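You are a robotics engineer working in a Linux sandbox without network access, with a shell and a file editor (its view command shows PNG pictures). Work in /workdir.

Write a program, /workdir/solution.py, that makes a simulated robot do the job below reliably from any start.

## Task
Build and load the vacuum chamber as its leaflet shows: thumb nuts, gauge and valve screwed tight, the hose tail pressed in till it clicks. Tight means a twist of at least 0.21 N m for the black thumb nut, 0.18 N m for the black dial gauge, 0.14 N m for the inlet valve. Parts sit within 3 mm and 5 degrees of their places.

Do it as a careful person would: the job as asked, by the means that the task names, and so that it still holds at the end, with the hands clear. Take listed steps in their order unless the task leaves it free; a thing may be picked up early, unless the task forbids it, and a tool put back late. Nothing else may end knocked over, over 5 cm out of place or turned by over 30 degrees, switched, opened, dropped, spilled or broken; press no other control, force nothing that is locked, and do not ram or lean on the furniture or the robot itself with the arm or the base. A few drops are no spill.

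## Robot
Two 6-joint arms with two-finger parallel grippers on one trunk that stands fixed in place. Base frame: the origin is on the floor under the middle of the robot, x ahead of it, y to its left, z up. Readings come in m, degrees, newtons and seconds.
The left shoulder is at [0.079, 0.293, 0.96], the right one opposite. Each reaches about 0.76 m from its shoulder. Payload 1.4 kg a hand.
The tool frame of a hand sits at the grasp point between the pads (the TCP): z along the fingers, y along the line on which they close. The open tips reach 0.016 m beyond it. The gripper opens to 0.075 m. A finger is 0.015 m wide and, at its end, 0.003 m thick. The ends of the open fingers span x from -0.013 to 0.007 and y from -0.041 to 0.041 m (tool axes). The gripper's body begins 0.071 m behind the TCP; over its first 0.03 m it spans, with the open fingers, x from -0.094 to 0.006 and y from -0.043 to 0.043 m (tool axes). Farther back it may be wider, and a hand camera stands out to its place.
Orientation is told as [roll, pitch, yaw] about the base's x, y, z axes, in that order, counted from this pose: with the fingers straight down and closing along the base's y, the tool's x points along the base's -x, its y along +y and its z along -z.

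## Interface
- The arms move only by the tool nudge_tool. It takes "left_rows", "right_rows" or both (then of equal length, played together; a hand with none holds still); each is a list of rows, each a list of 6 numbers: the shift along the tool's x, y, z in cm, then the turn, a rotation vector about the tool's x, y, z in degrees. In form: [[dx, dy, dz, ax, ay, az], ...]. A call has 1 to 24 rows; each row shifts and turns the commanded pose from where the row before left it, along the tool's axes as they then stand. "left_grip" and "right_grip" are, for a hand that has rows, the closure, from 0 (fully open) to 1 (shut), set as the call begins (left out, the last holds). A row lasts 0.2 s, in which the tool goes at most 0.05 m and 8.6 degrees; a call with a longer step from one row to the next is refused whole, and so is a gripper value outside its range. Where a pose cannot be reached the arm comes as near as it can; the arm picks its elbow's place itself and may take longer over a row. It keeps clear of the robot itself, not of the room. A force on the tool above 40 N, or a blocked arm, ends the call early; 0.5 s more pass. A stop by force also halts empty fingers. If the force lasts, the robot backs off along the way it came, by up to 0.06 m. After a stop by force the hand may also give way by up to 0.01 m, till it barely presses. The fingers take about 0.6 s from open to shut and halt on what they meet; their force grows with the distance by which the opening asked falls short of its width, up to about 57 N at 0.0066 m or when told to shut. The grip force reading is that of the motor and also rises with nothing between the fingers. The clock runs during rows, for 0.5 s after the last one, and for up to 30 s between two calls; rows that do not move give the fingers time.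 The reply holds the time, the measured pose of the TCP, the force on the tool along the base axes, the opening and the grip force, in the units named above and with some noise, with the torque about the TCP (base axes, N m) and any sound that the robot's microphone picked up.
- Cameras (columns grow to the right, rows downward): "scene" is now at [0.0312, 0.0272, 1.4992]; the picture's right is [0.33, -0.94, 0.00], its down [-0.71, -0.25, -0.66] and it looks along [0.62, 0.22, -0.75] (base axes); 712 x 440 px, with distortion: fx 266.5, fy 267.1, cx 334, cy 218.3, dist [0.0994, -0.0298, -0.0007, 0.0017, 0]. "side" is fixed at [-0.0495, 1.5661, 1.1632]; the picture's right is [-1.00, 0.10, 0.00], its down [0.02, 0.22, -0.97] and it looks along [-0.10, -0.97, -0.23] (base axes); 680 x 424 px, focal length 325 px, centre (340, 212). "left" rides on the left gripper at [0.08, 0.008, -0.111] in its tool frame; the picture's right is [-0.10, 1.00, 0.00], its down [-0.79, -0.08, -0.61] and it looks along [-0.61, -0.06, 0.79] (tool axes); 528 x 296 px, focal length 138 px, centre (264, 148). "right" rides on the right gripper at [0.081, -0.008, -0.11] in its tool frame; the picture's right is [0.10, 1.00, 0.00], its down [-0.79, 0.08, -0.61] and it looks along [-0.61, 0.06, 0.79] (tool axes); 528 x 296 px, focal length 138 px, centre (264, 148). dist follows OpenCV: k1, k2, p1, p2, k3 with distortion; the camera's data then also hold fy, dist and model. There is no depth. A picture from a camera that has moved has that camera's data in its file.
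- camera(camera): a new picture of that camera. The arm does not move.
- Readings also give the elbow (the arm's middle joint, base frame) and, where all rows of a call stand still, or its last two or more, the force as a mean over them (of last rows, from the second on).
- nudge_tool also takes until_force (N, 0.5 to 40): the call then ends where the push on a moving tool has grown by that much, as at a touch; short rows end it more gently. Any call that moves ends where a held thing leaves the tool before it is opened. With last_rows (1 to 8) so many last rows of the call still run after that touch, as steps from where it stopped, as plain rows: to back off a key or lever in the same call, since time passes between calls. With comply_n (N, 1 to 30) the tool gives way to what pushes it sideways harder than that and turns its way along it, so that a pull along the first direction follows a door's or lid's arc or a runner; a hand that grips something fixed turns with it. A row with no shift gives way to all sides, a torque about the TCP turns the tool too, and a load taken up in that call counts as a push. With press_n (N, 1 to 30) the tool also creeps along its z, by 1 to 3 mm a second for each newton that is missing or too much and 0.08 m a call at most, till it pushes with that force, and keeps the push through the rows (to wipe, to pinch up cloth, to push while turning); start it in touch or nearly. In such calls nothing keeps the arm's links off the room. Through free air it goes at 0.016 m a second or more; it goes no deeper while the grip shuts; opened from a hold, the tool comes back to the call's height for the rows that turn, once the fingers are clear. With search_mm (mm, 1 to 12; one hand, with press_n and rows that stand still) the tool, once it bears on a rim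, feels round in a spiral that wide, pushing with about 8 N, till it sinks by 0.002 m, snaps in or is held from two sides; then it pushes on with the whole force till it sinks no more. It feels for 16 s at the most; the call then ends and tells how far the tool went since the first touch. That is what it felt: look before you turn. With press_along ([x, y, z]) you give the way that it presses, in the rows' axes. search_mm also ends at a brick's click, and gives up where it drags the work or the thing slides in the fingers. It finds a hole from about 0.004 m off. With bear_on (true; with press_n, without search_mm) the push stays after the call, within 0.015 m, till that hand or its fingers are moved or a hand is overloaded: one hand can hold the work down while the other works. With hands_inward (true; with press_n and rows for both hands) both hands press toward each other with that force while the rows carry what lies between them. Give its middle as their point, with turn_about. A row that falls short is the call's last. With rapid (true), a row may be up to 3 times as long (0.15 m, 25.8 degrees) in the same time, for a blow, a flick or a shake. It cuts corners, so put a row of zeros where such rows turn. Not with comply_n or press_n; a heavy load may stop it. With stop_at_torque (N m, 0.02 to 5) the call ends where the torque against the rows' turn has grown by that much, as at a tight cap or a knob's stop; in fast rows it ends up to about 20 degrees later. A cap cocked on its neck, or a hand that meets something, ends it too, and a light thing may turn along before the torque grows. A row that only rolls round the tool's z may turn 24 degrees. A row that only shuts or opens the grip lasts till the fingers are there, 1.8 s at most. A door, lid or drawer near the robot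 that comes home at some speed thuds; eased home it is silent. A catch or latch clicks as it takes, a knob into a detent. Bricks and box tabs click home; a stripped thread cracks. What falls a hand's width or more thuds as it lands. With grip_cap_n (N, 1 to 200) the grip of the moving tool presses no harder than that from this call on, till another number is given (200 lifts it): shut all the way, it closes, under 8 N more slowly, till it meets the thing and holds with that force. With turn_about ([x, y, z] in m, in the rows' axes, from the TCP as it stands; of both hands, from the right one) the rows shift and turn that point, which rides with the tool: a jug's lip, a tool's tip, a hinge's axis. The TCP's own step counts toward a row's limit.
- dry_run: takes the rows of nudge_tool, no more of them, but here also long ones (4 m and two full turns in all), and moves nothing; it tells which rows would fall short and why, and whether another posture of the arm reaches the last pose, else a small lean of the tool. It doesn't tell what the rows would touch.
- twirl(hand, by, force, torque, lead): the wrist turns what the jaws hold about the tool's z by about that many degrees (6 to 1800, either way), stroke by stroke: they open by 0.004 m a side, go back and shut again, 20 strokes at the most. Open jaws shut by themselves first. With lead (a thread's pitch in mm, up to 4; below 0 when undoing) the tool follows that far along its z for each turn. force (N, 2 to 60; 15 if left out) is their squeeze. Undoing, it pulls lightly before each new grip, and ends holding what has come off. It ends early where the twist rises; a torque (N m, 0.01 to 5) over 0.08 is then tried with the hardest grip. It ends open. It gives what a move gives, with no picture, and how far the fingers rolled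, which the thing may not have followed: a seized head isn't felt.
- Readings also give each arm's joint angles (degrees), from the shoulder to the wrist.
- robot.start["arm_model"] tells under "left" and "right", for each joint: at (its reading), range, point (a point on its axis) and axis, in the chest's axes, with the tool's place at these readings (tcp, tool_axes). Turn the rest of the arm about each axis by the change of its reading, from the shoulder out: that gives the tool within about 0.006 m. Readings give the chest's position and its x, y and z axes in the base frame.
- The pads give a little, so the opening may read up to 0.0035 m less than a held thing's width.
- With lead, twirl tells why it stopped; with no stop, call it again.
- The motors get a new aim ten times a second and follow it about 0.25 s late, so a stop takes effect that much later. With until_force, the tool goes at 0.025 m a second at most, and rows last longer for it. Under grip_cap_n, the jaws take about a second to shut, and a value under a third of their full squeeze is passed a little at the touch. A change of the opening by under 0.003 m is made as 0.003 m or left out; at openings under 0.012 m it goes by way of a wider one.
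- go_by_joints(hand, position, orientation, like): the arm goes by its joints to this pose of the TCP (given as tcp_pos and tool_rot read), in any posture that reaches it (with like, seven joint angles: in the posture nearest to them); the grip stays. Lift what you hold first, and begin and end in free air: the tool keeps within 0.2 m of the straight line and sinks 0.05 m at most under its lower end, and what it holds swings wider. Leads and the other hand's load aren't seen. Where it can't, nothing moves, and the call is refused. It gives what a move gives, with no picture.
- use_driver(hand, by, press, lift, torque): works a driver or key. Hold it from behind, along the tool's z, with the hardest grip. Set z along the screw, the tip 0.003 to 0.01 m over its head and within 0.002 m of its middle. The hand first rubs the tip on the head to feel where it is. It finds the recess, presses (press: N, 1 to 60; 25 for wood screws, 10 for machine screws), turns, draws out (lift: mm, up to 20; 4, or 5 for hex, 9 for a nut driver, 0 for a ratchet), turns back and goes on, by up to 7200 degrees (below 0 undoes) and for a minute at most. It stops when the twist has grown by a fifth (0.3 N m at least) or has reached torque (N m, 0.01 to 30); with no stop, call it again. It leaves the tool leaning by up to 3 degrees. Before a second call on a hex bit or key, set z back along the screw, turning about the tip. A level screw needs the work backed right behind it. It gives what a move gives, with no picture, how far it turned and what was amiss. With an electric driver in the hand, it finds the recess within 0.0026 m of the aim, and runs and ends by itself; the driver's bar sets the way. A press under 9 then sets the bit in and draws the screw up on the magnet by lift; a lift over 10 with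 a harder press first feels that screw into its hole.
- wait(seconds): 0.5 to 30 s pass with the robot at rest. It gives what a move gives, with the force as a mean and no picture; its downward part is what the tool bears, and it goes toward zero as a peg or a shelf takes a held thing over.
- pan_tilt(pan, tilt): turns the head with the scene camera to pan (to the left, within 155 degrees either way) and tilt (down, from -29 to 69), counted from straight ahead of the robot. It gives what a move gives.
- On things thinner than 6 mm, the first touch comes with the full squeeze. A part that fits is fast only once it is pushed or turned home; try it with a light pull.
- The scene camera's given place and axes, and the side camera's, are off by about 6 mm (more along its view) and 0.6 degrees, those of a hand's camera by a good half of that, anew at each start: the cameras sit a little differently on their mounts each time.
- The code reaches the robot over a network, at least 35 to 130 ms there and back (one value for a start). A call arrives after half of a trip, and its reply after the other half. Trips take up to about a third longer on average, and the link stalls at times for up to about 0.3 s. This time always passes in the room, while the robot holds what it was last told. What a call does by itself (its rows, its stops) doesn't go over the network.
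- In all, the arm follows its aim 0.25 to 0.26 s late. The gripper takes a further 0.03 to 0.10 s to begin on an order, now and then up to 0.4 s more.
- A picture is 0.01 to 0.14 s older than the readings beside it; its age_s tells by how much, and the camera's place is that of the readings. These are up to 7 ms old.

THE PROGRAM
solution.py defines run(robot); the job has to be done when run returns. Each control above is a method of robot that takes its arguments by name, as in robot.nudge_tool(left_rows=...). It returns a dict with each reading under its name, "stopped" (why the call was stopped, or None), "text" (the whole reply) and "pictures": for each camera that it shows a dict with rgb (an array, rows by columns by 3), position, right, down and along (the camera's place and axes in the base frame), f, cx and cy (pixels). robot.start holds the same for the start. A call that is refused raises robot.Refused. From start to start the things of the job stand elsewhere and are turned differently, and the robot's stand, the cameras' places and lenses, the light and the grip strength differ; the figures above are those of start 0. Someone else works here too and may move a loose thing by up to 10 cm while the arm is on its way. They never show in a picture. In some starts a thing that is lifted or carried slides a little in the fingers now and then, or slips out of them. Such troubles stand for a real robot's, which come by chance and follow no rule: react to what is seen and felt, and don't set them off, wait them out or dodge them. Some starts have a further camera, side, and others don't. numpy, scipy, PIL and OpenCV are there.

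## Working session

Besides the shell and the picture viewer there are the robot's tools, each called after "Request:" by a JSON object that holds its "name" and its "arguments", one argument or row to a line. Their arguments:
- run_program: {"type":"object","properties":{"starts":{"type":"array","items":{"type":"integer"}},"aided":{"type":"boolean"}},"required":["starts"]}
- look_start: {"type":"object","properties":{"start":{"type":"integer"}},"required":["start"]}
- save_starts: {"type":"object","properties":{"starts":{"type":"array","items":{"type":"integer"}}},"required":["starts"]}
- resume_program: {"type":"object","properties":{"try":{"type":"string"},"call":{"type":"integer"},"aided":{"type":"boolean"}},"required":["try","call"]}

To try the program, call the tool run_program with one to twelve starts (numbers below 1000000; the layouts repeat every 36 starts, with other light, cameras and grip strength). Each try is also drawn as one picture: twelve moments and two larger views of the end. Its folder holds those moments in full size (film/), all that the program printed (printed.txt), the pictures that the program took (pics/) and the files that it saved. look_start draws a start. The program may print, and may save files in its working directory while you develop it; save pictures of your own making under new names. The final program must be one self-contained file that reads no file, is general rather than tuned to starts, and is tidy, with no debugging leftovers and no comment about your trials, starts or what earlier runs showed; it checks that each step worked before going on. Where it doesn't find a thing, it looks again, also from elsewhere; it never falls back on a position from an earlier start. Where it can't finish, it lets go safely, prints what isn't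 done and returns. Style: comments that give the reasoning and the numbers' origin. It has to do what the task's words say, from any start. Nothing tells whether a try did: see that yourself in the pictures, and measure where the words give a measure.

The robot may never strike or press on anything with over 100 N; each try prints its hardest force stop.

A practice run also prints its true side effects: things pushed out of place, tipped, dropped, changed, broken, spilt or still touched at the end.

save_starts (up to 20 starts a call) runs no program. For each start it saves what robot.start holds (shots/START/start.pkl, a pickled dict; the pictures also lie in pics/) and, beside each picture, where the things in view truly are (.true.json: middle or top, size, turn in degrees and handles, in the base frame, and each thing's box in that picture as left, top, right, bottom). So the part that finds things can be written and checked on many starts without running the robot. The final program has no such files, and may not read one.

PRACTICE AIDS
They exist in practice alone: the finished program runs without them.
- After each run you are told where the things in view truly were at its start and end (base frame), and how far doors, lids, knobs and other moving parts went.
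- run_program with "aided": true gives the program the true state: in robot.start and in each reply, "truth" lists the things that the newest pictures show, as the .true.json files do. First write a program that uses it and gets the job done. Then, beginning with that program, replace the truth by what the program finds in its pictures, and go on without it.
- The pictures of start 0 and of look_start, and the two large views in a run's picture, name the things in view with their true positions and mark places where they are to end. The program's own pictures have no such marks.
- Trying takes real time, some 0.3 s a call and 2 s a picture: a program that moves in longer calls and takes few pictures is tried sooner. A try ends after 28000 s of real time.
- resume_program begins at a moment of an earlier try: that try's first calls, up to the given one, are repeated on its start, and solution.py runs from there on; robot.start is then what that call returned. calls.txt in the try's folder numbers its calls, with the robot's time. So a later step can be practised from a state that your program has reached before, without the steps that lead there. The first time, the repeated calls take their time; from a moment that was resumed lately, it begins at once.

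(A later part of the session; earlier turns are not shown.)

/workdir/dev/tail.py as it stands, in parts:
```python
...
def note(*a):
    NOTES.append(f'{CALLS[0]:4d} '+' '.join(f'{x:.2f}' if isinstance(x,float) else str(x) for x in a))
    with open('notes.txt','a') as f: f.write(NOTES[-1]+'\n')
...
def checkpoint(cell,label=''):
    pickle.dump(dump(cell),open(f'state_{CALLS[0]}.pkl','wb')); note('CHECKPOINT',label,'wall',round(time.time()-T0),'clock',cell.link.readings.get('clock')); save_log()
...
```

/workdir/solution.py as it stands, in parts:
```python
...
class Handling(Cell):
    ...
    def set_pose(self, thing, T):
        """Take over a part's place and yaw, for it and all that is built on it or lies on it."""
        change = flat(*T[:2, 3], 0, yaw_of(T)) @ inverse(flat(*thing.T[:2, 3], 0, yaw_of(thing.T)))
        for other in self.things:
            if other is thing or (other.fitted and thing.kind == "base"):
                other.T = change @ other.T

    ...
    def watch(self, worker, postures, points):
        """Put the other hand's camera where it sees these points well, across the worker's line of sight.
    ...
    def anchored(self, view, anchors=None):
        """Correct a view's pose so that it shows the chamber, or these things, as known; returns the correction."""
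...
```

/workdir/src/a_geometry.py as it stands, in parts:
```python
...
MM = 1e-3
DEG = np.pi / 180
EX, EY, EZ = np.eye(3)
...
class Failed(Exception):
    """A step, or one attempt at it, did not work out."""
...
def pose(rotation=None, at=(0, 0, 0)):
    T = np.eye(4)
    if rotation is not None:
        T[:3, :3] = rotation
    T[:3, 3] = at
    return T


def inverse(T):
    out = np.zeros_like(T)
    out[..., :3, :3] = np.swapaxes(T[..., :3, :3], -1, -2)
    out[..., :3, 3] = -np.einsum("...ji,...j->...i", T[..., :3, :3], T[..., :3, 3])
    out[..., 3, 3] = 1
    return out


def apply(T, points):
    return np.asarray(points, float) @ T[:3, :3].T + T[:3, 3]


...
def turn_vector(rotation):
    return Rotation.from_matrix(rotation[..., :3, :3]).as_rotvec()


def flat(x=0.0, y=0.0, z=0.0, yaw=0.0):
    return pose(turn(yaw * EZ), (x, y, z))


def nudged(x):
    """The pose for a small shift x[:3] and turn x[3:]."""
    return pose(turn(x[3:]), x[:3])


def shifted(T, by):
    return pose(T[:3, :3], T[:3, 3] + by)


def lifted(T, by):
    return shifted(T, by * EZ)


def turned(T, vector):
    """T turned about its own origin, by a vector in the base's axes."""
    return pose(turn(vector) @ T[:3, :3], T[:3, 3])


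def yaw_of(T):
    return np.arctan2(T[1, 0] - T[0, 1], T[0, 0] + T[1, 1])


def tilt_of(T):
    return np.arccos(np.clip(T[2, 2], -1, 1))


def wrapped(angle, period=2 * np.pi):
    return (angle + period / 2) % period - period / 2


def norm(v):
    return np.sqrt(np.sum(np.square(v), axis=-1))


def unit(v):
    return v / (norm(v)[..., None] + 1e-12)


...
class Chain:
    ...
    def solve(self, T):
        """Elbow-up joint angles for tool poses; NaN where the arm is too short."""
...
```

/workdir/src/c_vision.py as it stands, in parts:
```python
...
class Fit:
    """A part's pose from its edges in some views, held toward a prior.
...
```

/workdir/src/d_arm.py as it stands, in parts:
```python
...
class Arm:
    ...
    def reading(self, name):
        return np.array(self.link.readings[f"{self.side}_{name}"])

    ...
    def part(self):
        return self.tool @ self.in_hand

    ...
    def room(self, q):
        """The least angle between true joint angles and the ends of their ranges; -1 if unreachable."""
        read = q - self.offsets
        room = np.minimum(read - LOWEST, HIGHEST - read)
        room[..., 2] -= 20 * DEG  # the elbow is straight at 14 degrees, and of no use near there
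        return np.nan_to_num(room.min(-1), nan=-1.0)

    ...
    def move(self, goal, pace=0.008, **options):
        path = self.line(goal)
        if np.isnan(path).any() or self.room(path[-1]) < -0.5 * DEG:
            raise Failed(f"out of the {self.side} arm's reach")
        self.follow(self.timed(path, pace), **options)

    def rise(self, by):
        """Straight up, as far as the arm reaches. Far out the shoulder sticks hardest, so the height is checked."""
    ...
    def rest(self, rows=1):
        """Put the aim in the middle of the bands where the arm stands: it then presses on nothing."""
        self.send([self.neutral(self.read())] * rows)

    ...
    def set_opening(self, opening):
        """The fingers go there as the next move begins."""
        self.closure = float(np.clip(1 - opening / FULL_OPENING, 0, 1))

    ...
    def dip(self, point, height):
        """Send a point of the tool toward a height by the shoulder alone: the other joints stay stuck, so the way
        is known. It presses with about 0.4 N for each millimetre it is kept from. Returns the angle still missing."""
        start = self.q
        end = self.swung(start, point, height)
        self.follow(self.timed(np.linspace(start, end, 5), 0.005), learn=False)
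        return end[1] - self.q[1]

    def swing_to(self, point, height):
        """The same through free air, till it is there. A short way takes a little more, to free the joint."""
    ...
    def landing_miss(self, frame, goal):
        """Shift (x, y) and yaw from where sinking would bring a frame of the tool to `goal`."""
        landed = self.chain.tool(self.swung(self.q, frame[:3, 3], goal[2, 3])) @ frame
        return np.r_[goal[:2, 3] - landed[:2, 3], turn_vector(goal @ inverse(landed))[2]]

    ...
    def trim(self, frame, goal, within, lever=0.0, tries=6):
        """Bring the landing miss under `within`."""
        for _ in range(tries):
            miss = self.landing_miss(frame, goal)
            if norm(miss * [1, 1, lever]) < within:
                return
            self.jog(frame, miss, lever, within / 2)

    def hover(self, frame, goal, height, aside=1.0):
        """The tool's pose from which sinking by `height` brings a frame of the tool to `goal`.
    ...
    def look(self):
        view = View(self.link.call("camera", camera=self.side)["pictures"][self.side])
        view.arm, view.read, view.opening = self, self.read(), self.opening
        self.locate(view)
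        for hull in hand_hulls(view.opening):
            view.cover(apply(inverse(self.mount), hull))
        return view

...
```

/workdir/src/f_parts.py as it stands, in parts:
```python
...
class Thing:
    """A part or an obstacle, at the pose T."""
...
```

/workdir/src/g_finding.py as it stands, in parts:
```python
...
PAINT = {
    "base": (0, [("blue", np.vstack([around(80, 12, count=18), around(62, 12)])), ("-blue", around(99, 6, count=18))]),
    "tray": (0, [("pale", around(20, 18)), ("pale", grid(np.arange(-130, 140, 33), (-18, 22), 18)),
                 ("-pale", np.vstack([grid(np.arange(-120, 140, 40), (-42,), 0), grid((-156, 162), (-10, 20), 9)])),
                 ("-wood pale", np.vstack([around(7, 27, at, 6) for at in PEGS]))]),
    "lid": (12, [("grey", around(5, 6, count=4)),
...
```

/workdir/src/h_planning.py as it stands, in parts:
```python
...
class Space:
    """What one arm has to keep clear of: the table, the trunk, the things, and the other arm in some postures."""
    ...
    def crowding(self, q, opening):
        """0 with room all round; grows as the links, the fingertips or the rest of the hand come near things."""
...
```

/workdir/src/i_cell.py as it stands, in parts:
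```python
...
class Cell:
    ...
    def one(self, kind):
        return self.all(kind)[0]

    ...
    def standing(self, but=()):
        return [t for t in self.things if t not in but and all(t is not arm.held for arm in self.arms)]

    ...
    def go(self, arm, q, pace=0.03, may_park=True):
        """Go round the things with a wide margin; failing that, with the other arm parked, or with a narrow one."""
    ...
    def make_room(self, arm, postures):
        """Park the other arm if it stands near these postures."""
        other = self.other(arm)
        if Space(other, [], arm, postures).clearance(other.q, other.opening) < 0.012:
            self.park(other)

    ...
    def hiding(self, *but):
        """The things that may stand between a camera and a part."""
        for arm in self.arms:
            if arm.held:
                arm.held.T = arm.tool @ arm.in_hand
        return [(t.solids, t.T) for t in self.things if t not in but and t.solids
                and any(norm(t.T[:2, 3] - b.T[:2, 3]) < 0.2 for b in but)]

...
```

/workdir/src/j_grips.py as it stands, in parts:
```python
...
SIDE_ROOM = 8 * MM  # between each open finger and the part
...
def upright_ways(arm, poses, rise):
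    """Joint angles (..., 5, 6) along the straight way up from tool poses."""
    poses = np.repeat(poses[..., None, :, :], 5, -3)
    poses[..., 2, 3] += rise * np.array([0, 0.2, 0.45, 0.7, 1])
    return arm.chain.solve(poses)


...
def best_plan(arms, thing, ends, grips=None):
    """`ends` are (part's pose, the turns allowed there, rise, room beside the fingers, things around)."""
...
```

```bash
cd /workdir; cat > src/k_handling.py <<'E'


# ---------------------------------------------------------------------------
# Handling: taking a part, bringing it over its place under both hands' cameras, setting it in.
# ---------------------------------------------------------------------------

SQUEEZE = {"ring": 8, "washer": 40, "cradle": 20, "black gasket": 20, "red gasket": 20, "blank": 25, "nut": 40,
           "sinker": 35, "gauge": 35, "valve": 35, "tube": 45}  # N; the rest take the full grip
FULL_SQUEEZE = 200
LIFT, HOVER = 26 * MM, 13 * MM
HIDDEN = ("washer", "ring", "nut")  # from the side, a finger covers these
NO_OFFSET = np.zeros(6)


def nearest_turn(T, like, symmetry):
    """T turned about its own axis, as its symmetry allows, to lie as near as it can to `like`."""
    angle = yaw_of(inverse(T) @ like)
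    return T @ flat(yaw=angle - (wrapped(angle, 2 * np.pi / symmetry) if symmetry else 0))


def pushing(*forces):
    return [np.r_[force, 0, 0, 0] for force in forces]


class Seat:
    """Where a part goes: `at` in the target's axes. Heights over that, in mm: `entry`, where it first meets
    what guides it; `rise`, from where it comes straight down; `drop`, where it is let go. It has `play` to
    each side, and its yaw matters as much as it moves a point at `lever`."""

    def __init__(self, target, at, entry, rise, play, lever=0, drop=0):
        self.target, self.expected, self.at = target, target.T, pose(at=np.array(at) * MM)
        self.entry, self.rise, self.play, self.lever, self.drop = np.array([entry, rise, play, lever, drop]) * MM
        self.eyes = []  # the hands whose cameras see it

    @property
    def place(self):
        return self.target.T @ self.at

    def facing(self, T, arm):
        """T turned as near to the held part as the seat allows."""
        return nearest_turn(T, arm.part, arm.held.symmetry if self.lever else 0)


class Handling(Cell):
    # ----- taking

    def on_table(self, thing, T=None):
        """The end of a plan at which a part lies now, or would lie at T."""
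        around_it = self.standing() if T is None else self.standing([thing]) + [Thing(thing.kind, T)]
        yaws = [0.0] if thing.fallen else thing.yaws()
        return thing.T if T is None else T, yaws, LIFT, SIDE_ROOM, around_it

    def find_again(self, thing, arm, doubt=8 * MM, seen=None):
        """Look at a part from nearby; returns its pose as this arm reads it, which was `seen` last time."""
        view, correction = self.look(arm), np.eye(4)
        if thing.on_tray or thing.fitted:  # a small part's own outline tells its distance poorly
            correction, seen = self.anchored(view, self.one("tray" if thing.on_tray else "base")), None
        T = thing.T if seen is None else seen
        fit = self.sight(view, thing, T, doubt, 0.1 if thing.on_tray else 1.2)
        note("  sight", thing.kind, (fit.T[:3, 3] - thing.T[:3, 3]) * 1000, yaw_of(fit.T @ inverse(thing.T)) / DEG, fit.match, fit.seen)  #dev
        if fit.seen > 0.2:  # else it is hidden from here, and the grip will tell
            if fit.match < 0.35 * thing.plainness:
                raise Failed(f"the {thing.kind} is not where it was")
            self.set_pose(thing, fit.T)
            T = fit.T
        T = inverse(correction) @ T
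        return turned(pose(thing.T[:3, :3], T[:3, 3]), yaw_of(T @ inverse(thing.T)) * EZ)

    def reach_for(self, plan, thing, rise=LIFT, side_room=SIDE_ROOM):
        """Bring the open fingers round a part; returns its pose in the tool's axes."""
        arm, held_at, tcp = plan.arm, flat(yaw=plan.yaws[0]) @ plan.grip.T, np.eye(4)
        way = upright_ways(arm, thing.T @ held_at, rise)
        self.make_room(arm, way)
        arm.set_opening(plan.grip.width + 2 * side_room)
        self.go(arm, way[-1])
        T = self.find_again(thing, arm, (25 if thing.kind in PAINT else 10) * MM)
        arm.move(arm.hover(tcp, T @ held_at, 10 * MM, aside=3.5 * MM), 0.01)
        T = self.find_again(thing, arm, seen=T)
        goal = T @ held_at
        arm.trim(tcp, goal, 0.8 * MM)
        arm.swing_to(tcp[:3, 3], goal[2, 3])
        note("  at grasp", (arm.tool[:3, 3] - goal[:3, 3]) * 1000, turn_vector(arm.tool @ inverse(goal)) / DEG)  #dev
        if norm(arm.tool[:3, 3] - goal[:3, 3]) > 6 * MM:
            raise Failed(f"the fingers do not get round the {thing.kind}")
        return inverse(arm.tool) @ goal @ inverse(plan.grip.T)

    def close_on(self, arm, thing, grip):
        arm.grip(0, grip_cap_n=SQUEEZE.get(thing.kind, FULL_SQUEEZE))
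        note("  opening", arm.opening * 1000, arm.reading("finger_force"))  #dev
        # The pads give by up to 3.5 mm; a curved wall reads 2 mm thicker than it is.
        if not max(grip.width - 4 * MM, 1 * MM) < arm.opening < grip.width + 4 * MM:
            raise Failed(f"the fingers closed to {arm.opening / MM:.1f} mm on the {thing.kind}")

    def take(self, plan, thing):
        arm, grip, in_hand = plan.arm, plan.grip, self.reach_for(plan, thing)
        self.close_on(arm, thing, grip)
        in_hand[1, 3] -= apply(in_hand, grip.T[:3, 3])[1]  # the closing fingers centre the part between them
        arm.held, arm.in_hand, arm.as_taken, arm.grasp = thing, in_hand, in_hand, grip
        thing.on_tray = thing.fitted = False
        arm.rise(LIFT)
        self.check_hold(arm, [self.look(arm)], 0.03)

    def check_hold(self, arm, views, margin, correction=np.eye(4)):
        """See how the part sits in the fingers; a change has to match better by `margin`.

        Between the pads a part can only slide, and swing about the line of grip.
        """
        thing, tool = arm.held, correction @ arm.tool
        if not arm.holds:
            raise Failed(f"the {thing.kind} has left the fingers")
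        line, scale = tool[:3, 1], np.repeat([MM, DEG], 3)
        pads = flat(*apply(tool, 10 * MM * EZ), np.arctan2(-line[0], line[1]))  # level, with y along that line
        own = inverse(tool @ arm.as_taken) @ pads
        to_part = np.kron(np.eye(2), own[:3, :3])
        to_part[:3, 3:] = np.cross(own[:3, 3], own[:3, :3].T).T
        spread = to_part * scale * ([2, 1.5, 2, 3, 5, 3] if thing.fallen else [2, 0.7, 2, 0.7, 5, 0.7])

        def best(slips, prior=None):
            starts = [pads @ nudged(scale * [x, 0, z, 0, swing, 0]) @ inverse(pads) @ tool @ arm.in_hand
                      for x, z, swing in slips]
            return max((self.fit(views, thing, spread @ spread.T, start if prior is None else prior,
                                 (3, 2, 1.5, 1.5), start) for start in starts), key=lambda fit: fit.match)

        fit = best([(0, 0, 0), *np.diag([2, 2, 2.5]), *-np.diag([2, 2, 2.5])], tool @ arm.as_taken)
        if fit.match < 0.45:
            far = best(itertools.product([0], (0, -5, -10), (-24, -16, -8, 0, 8, 16, 24)))
            if far.match > fit.match + 0.12:
                fit, arm.as_taken = far, inverse(tool) @ far.T
                note("    SLID")  #dev
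        kept = self.fit(views, thing, [0.01] * 6, tool @ arm.in_hand, (1.5,))
        change = inverse(pads) @ fit.T @ inverse(tool @ arm.in_hand) @ pads  #dev
        note("    held", change[:3, 3] * 1000, turn_vector(change) / DEG, fit.match, kept.match, fit.seen, arm.opening * 1000)  #dev
        if fit.match > max(kept.match + margin, 0.3 * thing.plainness):
            arm.in_hand = inverse(tool) @ fit.T

    # ----- lining up

    def in_seat(self, thing, seat):
        """The end of a plan at which a part is let go in its seat."""
        yaws = thing.yaws() if seat.lever else np.arange(0, 360, 10) * DEG
        return lifted(seat.place, seat.drop), yaws, seat.rise - seat.drop, SEAT_ROOM, self.standing([thing])

    def carry(self, arm, seat):
        """Bring the held part over its seat, turned as suits the way it now sits in the fingers."""
        thing, actual = arm.held, copy.copy(arm.grasp)
        actual.T, actual.cost = inverse(arm.in_hand), -20
        plan = best_plan([arm], thing, [self.in_seat(thing, seat)], [actual, arm.grasp])
        if not plan.arm:
            raise Failed(f"the {thing.kind} can't be set in with this grip")
        mouth = lifted(seat.place @ flat(yaw=plan.yaws[0]), seat.entry)
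        way = upright_ways(arm, mouth @ inverse(arm.in_hand), seat.rise - seat.entry)
        self.make_room(arm, way)
        self.go(arm, way[-1], 0.02)
        foot = apply(mouth, thing.corners[::max(len(thing.corners) // 12, 1)] * [1, 1, 0.3])
        other, camera = self.other(arm), arm.chain.tool(way[0]) @ arm.mount
        seat.eyes = [arm, other] if thing.kind not in HIDDEN and self.watch(other, foot, camera, way) else [arm]
        arm.move(arm.hover(arm.in_hand, self.sight_seat(arm, seat, [arm]), HOVER), 0.006)
        checkpoint(self, "over " + thing.kind)  #dev

    def sight_seat(self, arm, seat, eyes):
        """See how the held part and its seat lie; returns the seat's mouth as the arm reads it."""
        views, target, base = [self.look(hand) for hand in eyes], seat.target, self.one("base")
        correction = [self.anchored(view, base) for view in views][0]
        if target is not base:
            others = self.hiding(target, *[t for t in (base, self.one("lid")) if target.kind in ("rod", "port")])
            spread = np.array([1, 1, 0.5, 0.3, 0.3, 1]) * len(views) / 2
            fit = Fit(views, target.solids, seat.expected, spread, others, (2.5, 2, 1.5, 1.5))
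            note("    target", (fit.T[:3, 3] - seat.expected[:3, 3]) * 1000, fit.match, fit.seen)  #dev
            target.T = fit.T if fit.match > 0.3 and fit.seen > 0.6 else target.T
        # Against the steel lid a single picture is faint: it has to speak clearly for a change.
        self.check_hold(arm, views, 0.15 if len(views) == 1 else 0, correction)
        return seat.facing(inverse(correction) @ lifted(seat.place, seat.entry), arm)

    def line_up(self, arm, seat, offset=NO_OFFSET):
        """Bring the held part to a few millimetres over its seat's mouth, shifted and turned by `offset`."""
        for _ in range(5):
            mouth = self.sight_seat(arm, seat, seat.eyes)
            goal = shifted(turned(mouth, offset[3:]), offset[:3])
            miss, above = arm.landing_miss(arm.in_hand, goal), arm.part[2, 3] - goal[2, 3]
            askew = tilt_of(inverse(goal) @ arm.landing(arm.in_hand, goal))
            note("    miss", miss[:2] * 1000, miss[2] / DEG, "askew", askew / DEG, "above", above * 1000)  #dev
            if norm(miss[:2]) > 6 * MM or abs(miss[2]) > 3 * DEG or askew > 2.5 * DEG or above < 0.5 * MM:
                arm.move(arm.hover(arm.in_hand, goal, HOVER), 0.005)
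            elif above < 8 * MM and norm(miss * [1, 1, seat.lever]) < 3 * MM:
                break
            arm.trim(arm.in_hand, goal, 0.8 * MM, seat.lever)
            arm.swing_to(arm.in_hand[:3, 3], goal[2, 3] + 5 * MM)
        arm.trim(arm.in_hand, goal, max(0.3 * MM, seat.play / 3), seat.lever)
        return mouth

    # ----- setting in and letting go

    def peck_in(self, arm, seat, pecks=9):
        """Sink the part into the mouth, and return that. While it lands on the rim, try where the hole most likely is.

        The hole is sought among guesses (x, y, z, yaw). The cameras place it to about 0.5 mm, now and then to 1.2;
        a single camera is less sure along its line of sight, and there the rim's height tells how far off it was.
        """
        depth, scale, count = min(7 * MM, seat.entry - seat.drop), np.array([1, 1, seat.lever]), 900
        sight = unit(arm.part[:3, 3] - (arm.tool @ arm.mount)[:3, 3]) * (2.0 if len(seat.eyes) == 1 else 0.5)
        guesses = (self.random.normal(size=(count, 4)) * self.random.choice([0.5, 0.5, 1.2], (count, 1))
                   + np.outer(self.random.normal(size=count), np.r_[sight, 0])) * MM / arm.held.plainness
        holes, rims, offset = guesses[:, [0, 1, 3]] * [1, 1, 0.6 * (seat.lever > 0)], [], NO_OFFSET
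        odds, near = np.ones(count), np.exp(-cdist(holes, holes, "sqeuclidean") / (2 * seat.play ** 2))
        for _ in range(pecks):
            mouth = self.line_up(arm, seat, offset)
            point, at = arm.in_hand[:3, 3], -arm.landing_miss(arm.in_hand, mouth) * scale
            rim = np.median(rims) if rims else 0.3 * MM
            for beyond in (5 * MM, depth + 2 * MM, depth + 6 * MM):
                arm.dip(point, mouth[2, 3] - beyond)
                under = mouth[2, 3] - arm.part[2, 3]
                if under > 0.65 * depth or -(0.8 if rims else 2) * MM < under - rim < 1 * MM:
                    break
            note("    under", under * 1000, "at", at * 1000, (arm.part - mouth)[:2, 3] * 1000)  #dev
            if under > 0.65 * depth:
                return mouth
            rims.append(under)
            odds *= 1 - 0.8 * np.exp(-(norm(holes - at) / seat.play) ** 4)
            # The wrist and the pads give by about 0.3 mm under a peck.
            level = np.exp(-0.5 * ((np.median(rims[:3]) - 0.3 * MM + guesses[:, 2]) / (0.6 * MM)) ** 2) + 0.01
            x, y, yaw = holes[np.argmax(near @ (odds * level))] / np.maximum(scale, 1e-6)
            offset = np.array([x, y, 0, 0, 0, yaw])
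            arm.swing_to(point, mouth[2, 3] - min(under, 0) + 4.5 * MM)
        return None

    def hook_on(self, arm, seat):
        """Thread a washer or a nut on its rod, and return the seat's mouth.

        Tipped, it lets the edge of the rod's end reach into its hole even if it is 2 mm off. Drawing the hole's
        wall against the rod then centres it, and there it is levelled.
        """
        space, point = Space(arm, self.standing()), arm.in_hand[:3, 3]

        def ease(tip):
            q = arm.chain.solve(turned(lifted(arm.part, -HOVER), tip) @ inverse(arm.in_hand))
            return min(arm.room(q) / DEG, 12) - 3 * np.nan_to_num(space.crowding(q, arm.opening))

        tip = max((way * 17 * DEG * unit(arm.tool[:3, 1] * [1, 1, 0]) for way in (1, -1)), key=ease)
        ahead = unit(np.cross(EZ, tip))  # the side that is raised
        arm.move(shifted(turned(arm.part, tip), -3.5 * MM * ahead) @ inverse(arm.in_hand), 0.015)
        mouth = self.line_up(arm, seat, np.r_[-3.5 * MM * ahead, tip])
        arm.dip(point, mouth[2, 3] - 5 * MM)
        def tell(label):  #dev
            d = (arm.part - mouth)[:3, 3] * 1000  #dev
            note("    hook", label, np.array([d @ ahead, d @ unit(tip), d[2]]), "tip", tip @ arm.tool[:3, 1] / DEG, arm.reading("contact_force"))  #dev
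        tell("touch")  #dev
        hooked = 2.5 * ahead - 3 * EZ
        arm.move(shifted(arm.tool, 6 * MM * ahead - 2 * MM * EZ), 0.001, push=pushing(-2.5 * EZ, -3 * EZ, hooked), at=point)
        tell("swept")  #dev
        level = pose(mouth[:3, :3], arm.part[:3, 3] - 5 * MM * EZ)
        arm.move(level @ inverse(arm.in_hand), 0.012, push=pushing(hooked, 1.5 * ahead - 2.5 * EZ, -2 * EZ), at=point)
        tell("level")  #dev
        return mouth if mouth[2, 3] - arm.part[2, 3] > 3.5 * MM else None

    def lower(self, arm, seat, mouth):
        """Go on down from the mouth, harder while the part sticks; tells whether it got there."""
        goal, point = lifted(mouth, seat.drop - seat.entry), arm.in_hand[:3, 3]
        for force in (1 if seat.drop else 2, 3, 5):
            arm.move(goal @ inverse(arm.in_hand), 0.003, push=pushing(0 * EZ, -force * EZ), at=point)
            short = arm.part[:3, 3] - goal[:3, 3]
            note("    down", short * 1000, turn_vector(arm.part @ inverse(goal)) / DEG)  #dev
            if short[2] < 2.5 * MM:
                break
        return short[2] < 2.5 * MM and norm(short[:2]) < seat.play + 4.5 * MM

    def set_in(self, arm, seat):
        if seat.drop >= seat.entry:  # the fingers can't follow it in, but it has play enough to fall into place
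            mouth = self.line_up(arm, seat)
            return arm.swing_to(arm.in_hand[:3, 3], mouth[2, 3])
        over = arm.tool
        for enter in [self.hook_on] * 3 * (seat.target.kind == "rod") + [self.peck_in]:
            mouth = enter(arm, seat)
            if mouth is not None and self.lower(arm, seat, mouth):
                return None
            arm.rise(over[2, 3] - arm.tool[2, 3])
            arm.move(over)
        raise Failed(f"the {arm.held.kind} does not go into its seat")

    def let_go(self, arm, T, rise, side_room):
        thing, width = arm.held, arm.grasp.width
        arm.rest()
        arm.grip(width + 2 * side_room)
        thing.T, arm.held = T, None
        arm.rise(rise)

    def sits(self, thing, eyes):
        """Whether a part that was built in is seen in its place."""
        views = [self.look(hand) for hand in eyes]
        for view in views:
            self.anchored(view, self.one("base"))
        fit = max((self.fit(views, thing, (1, 1, 1.5, 1.5, 1.5, 3), reaches=(3, 2, 1.5, 1.5), start=lifted(thing.T, by * MM))
                   for by in (0, 2)), key=lambda fit: fit.match)
        note("  SITS", thing.kind, (fit.T - thing.T)[:3, 3] * 1000, turn_vector(fit.T @ inverse(thing.T)) / DEG, fit.match, fit.seen)  #dev
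        return fit.match > 0.45 * thing.plainness and norm((fit.T - thing.T)[:3, 3]) < 4.5 * MM
E
```

```text
(no output)
```

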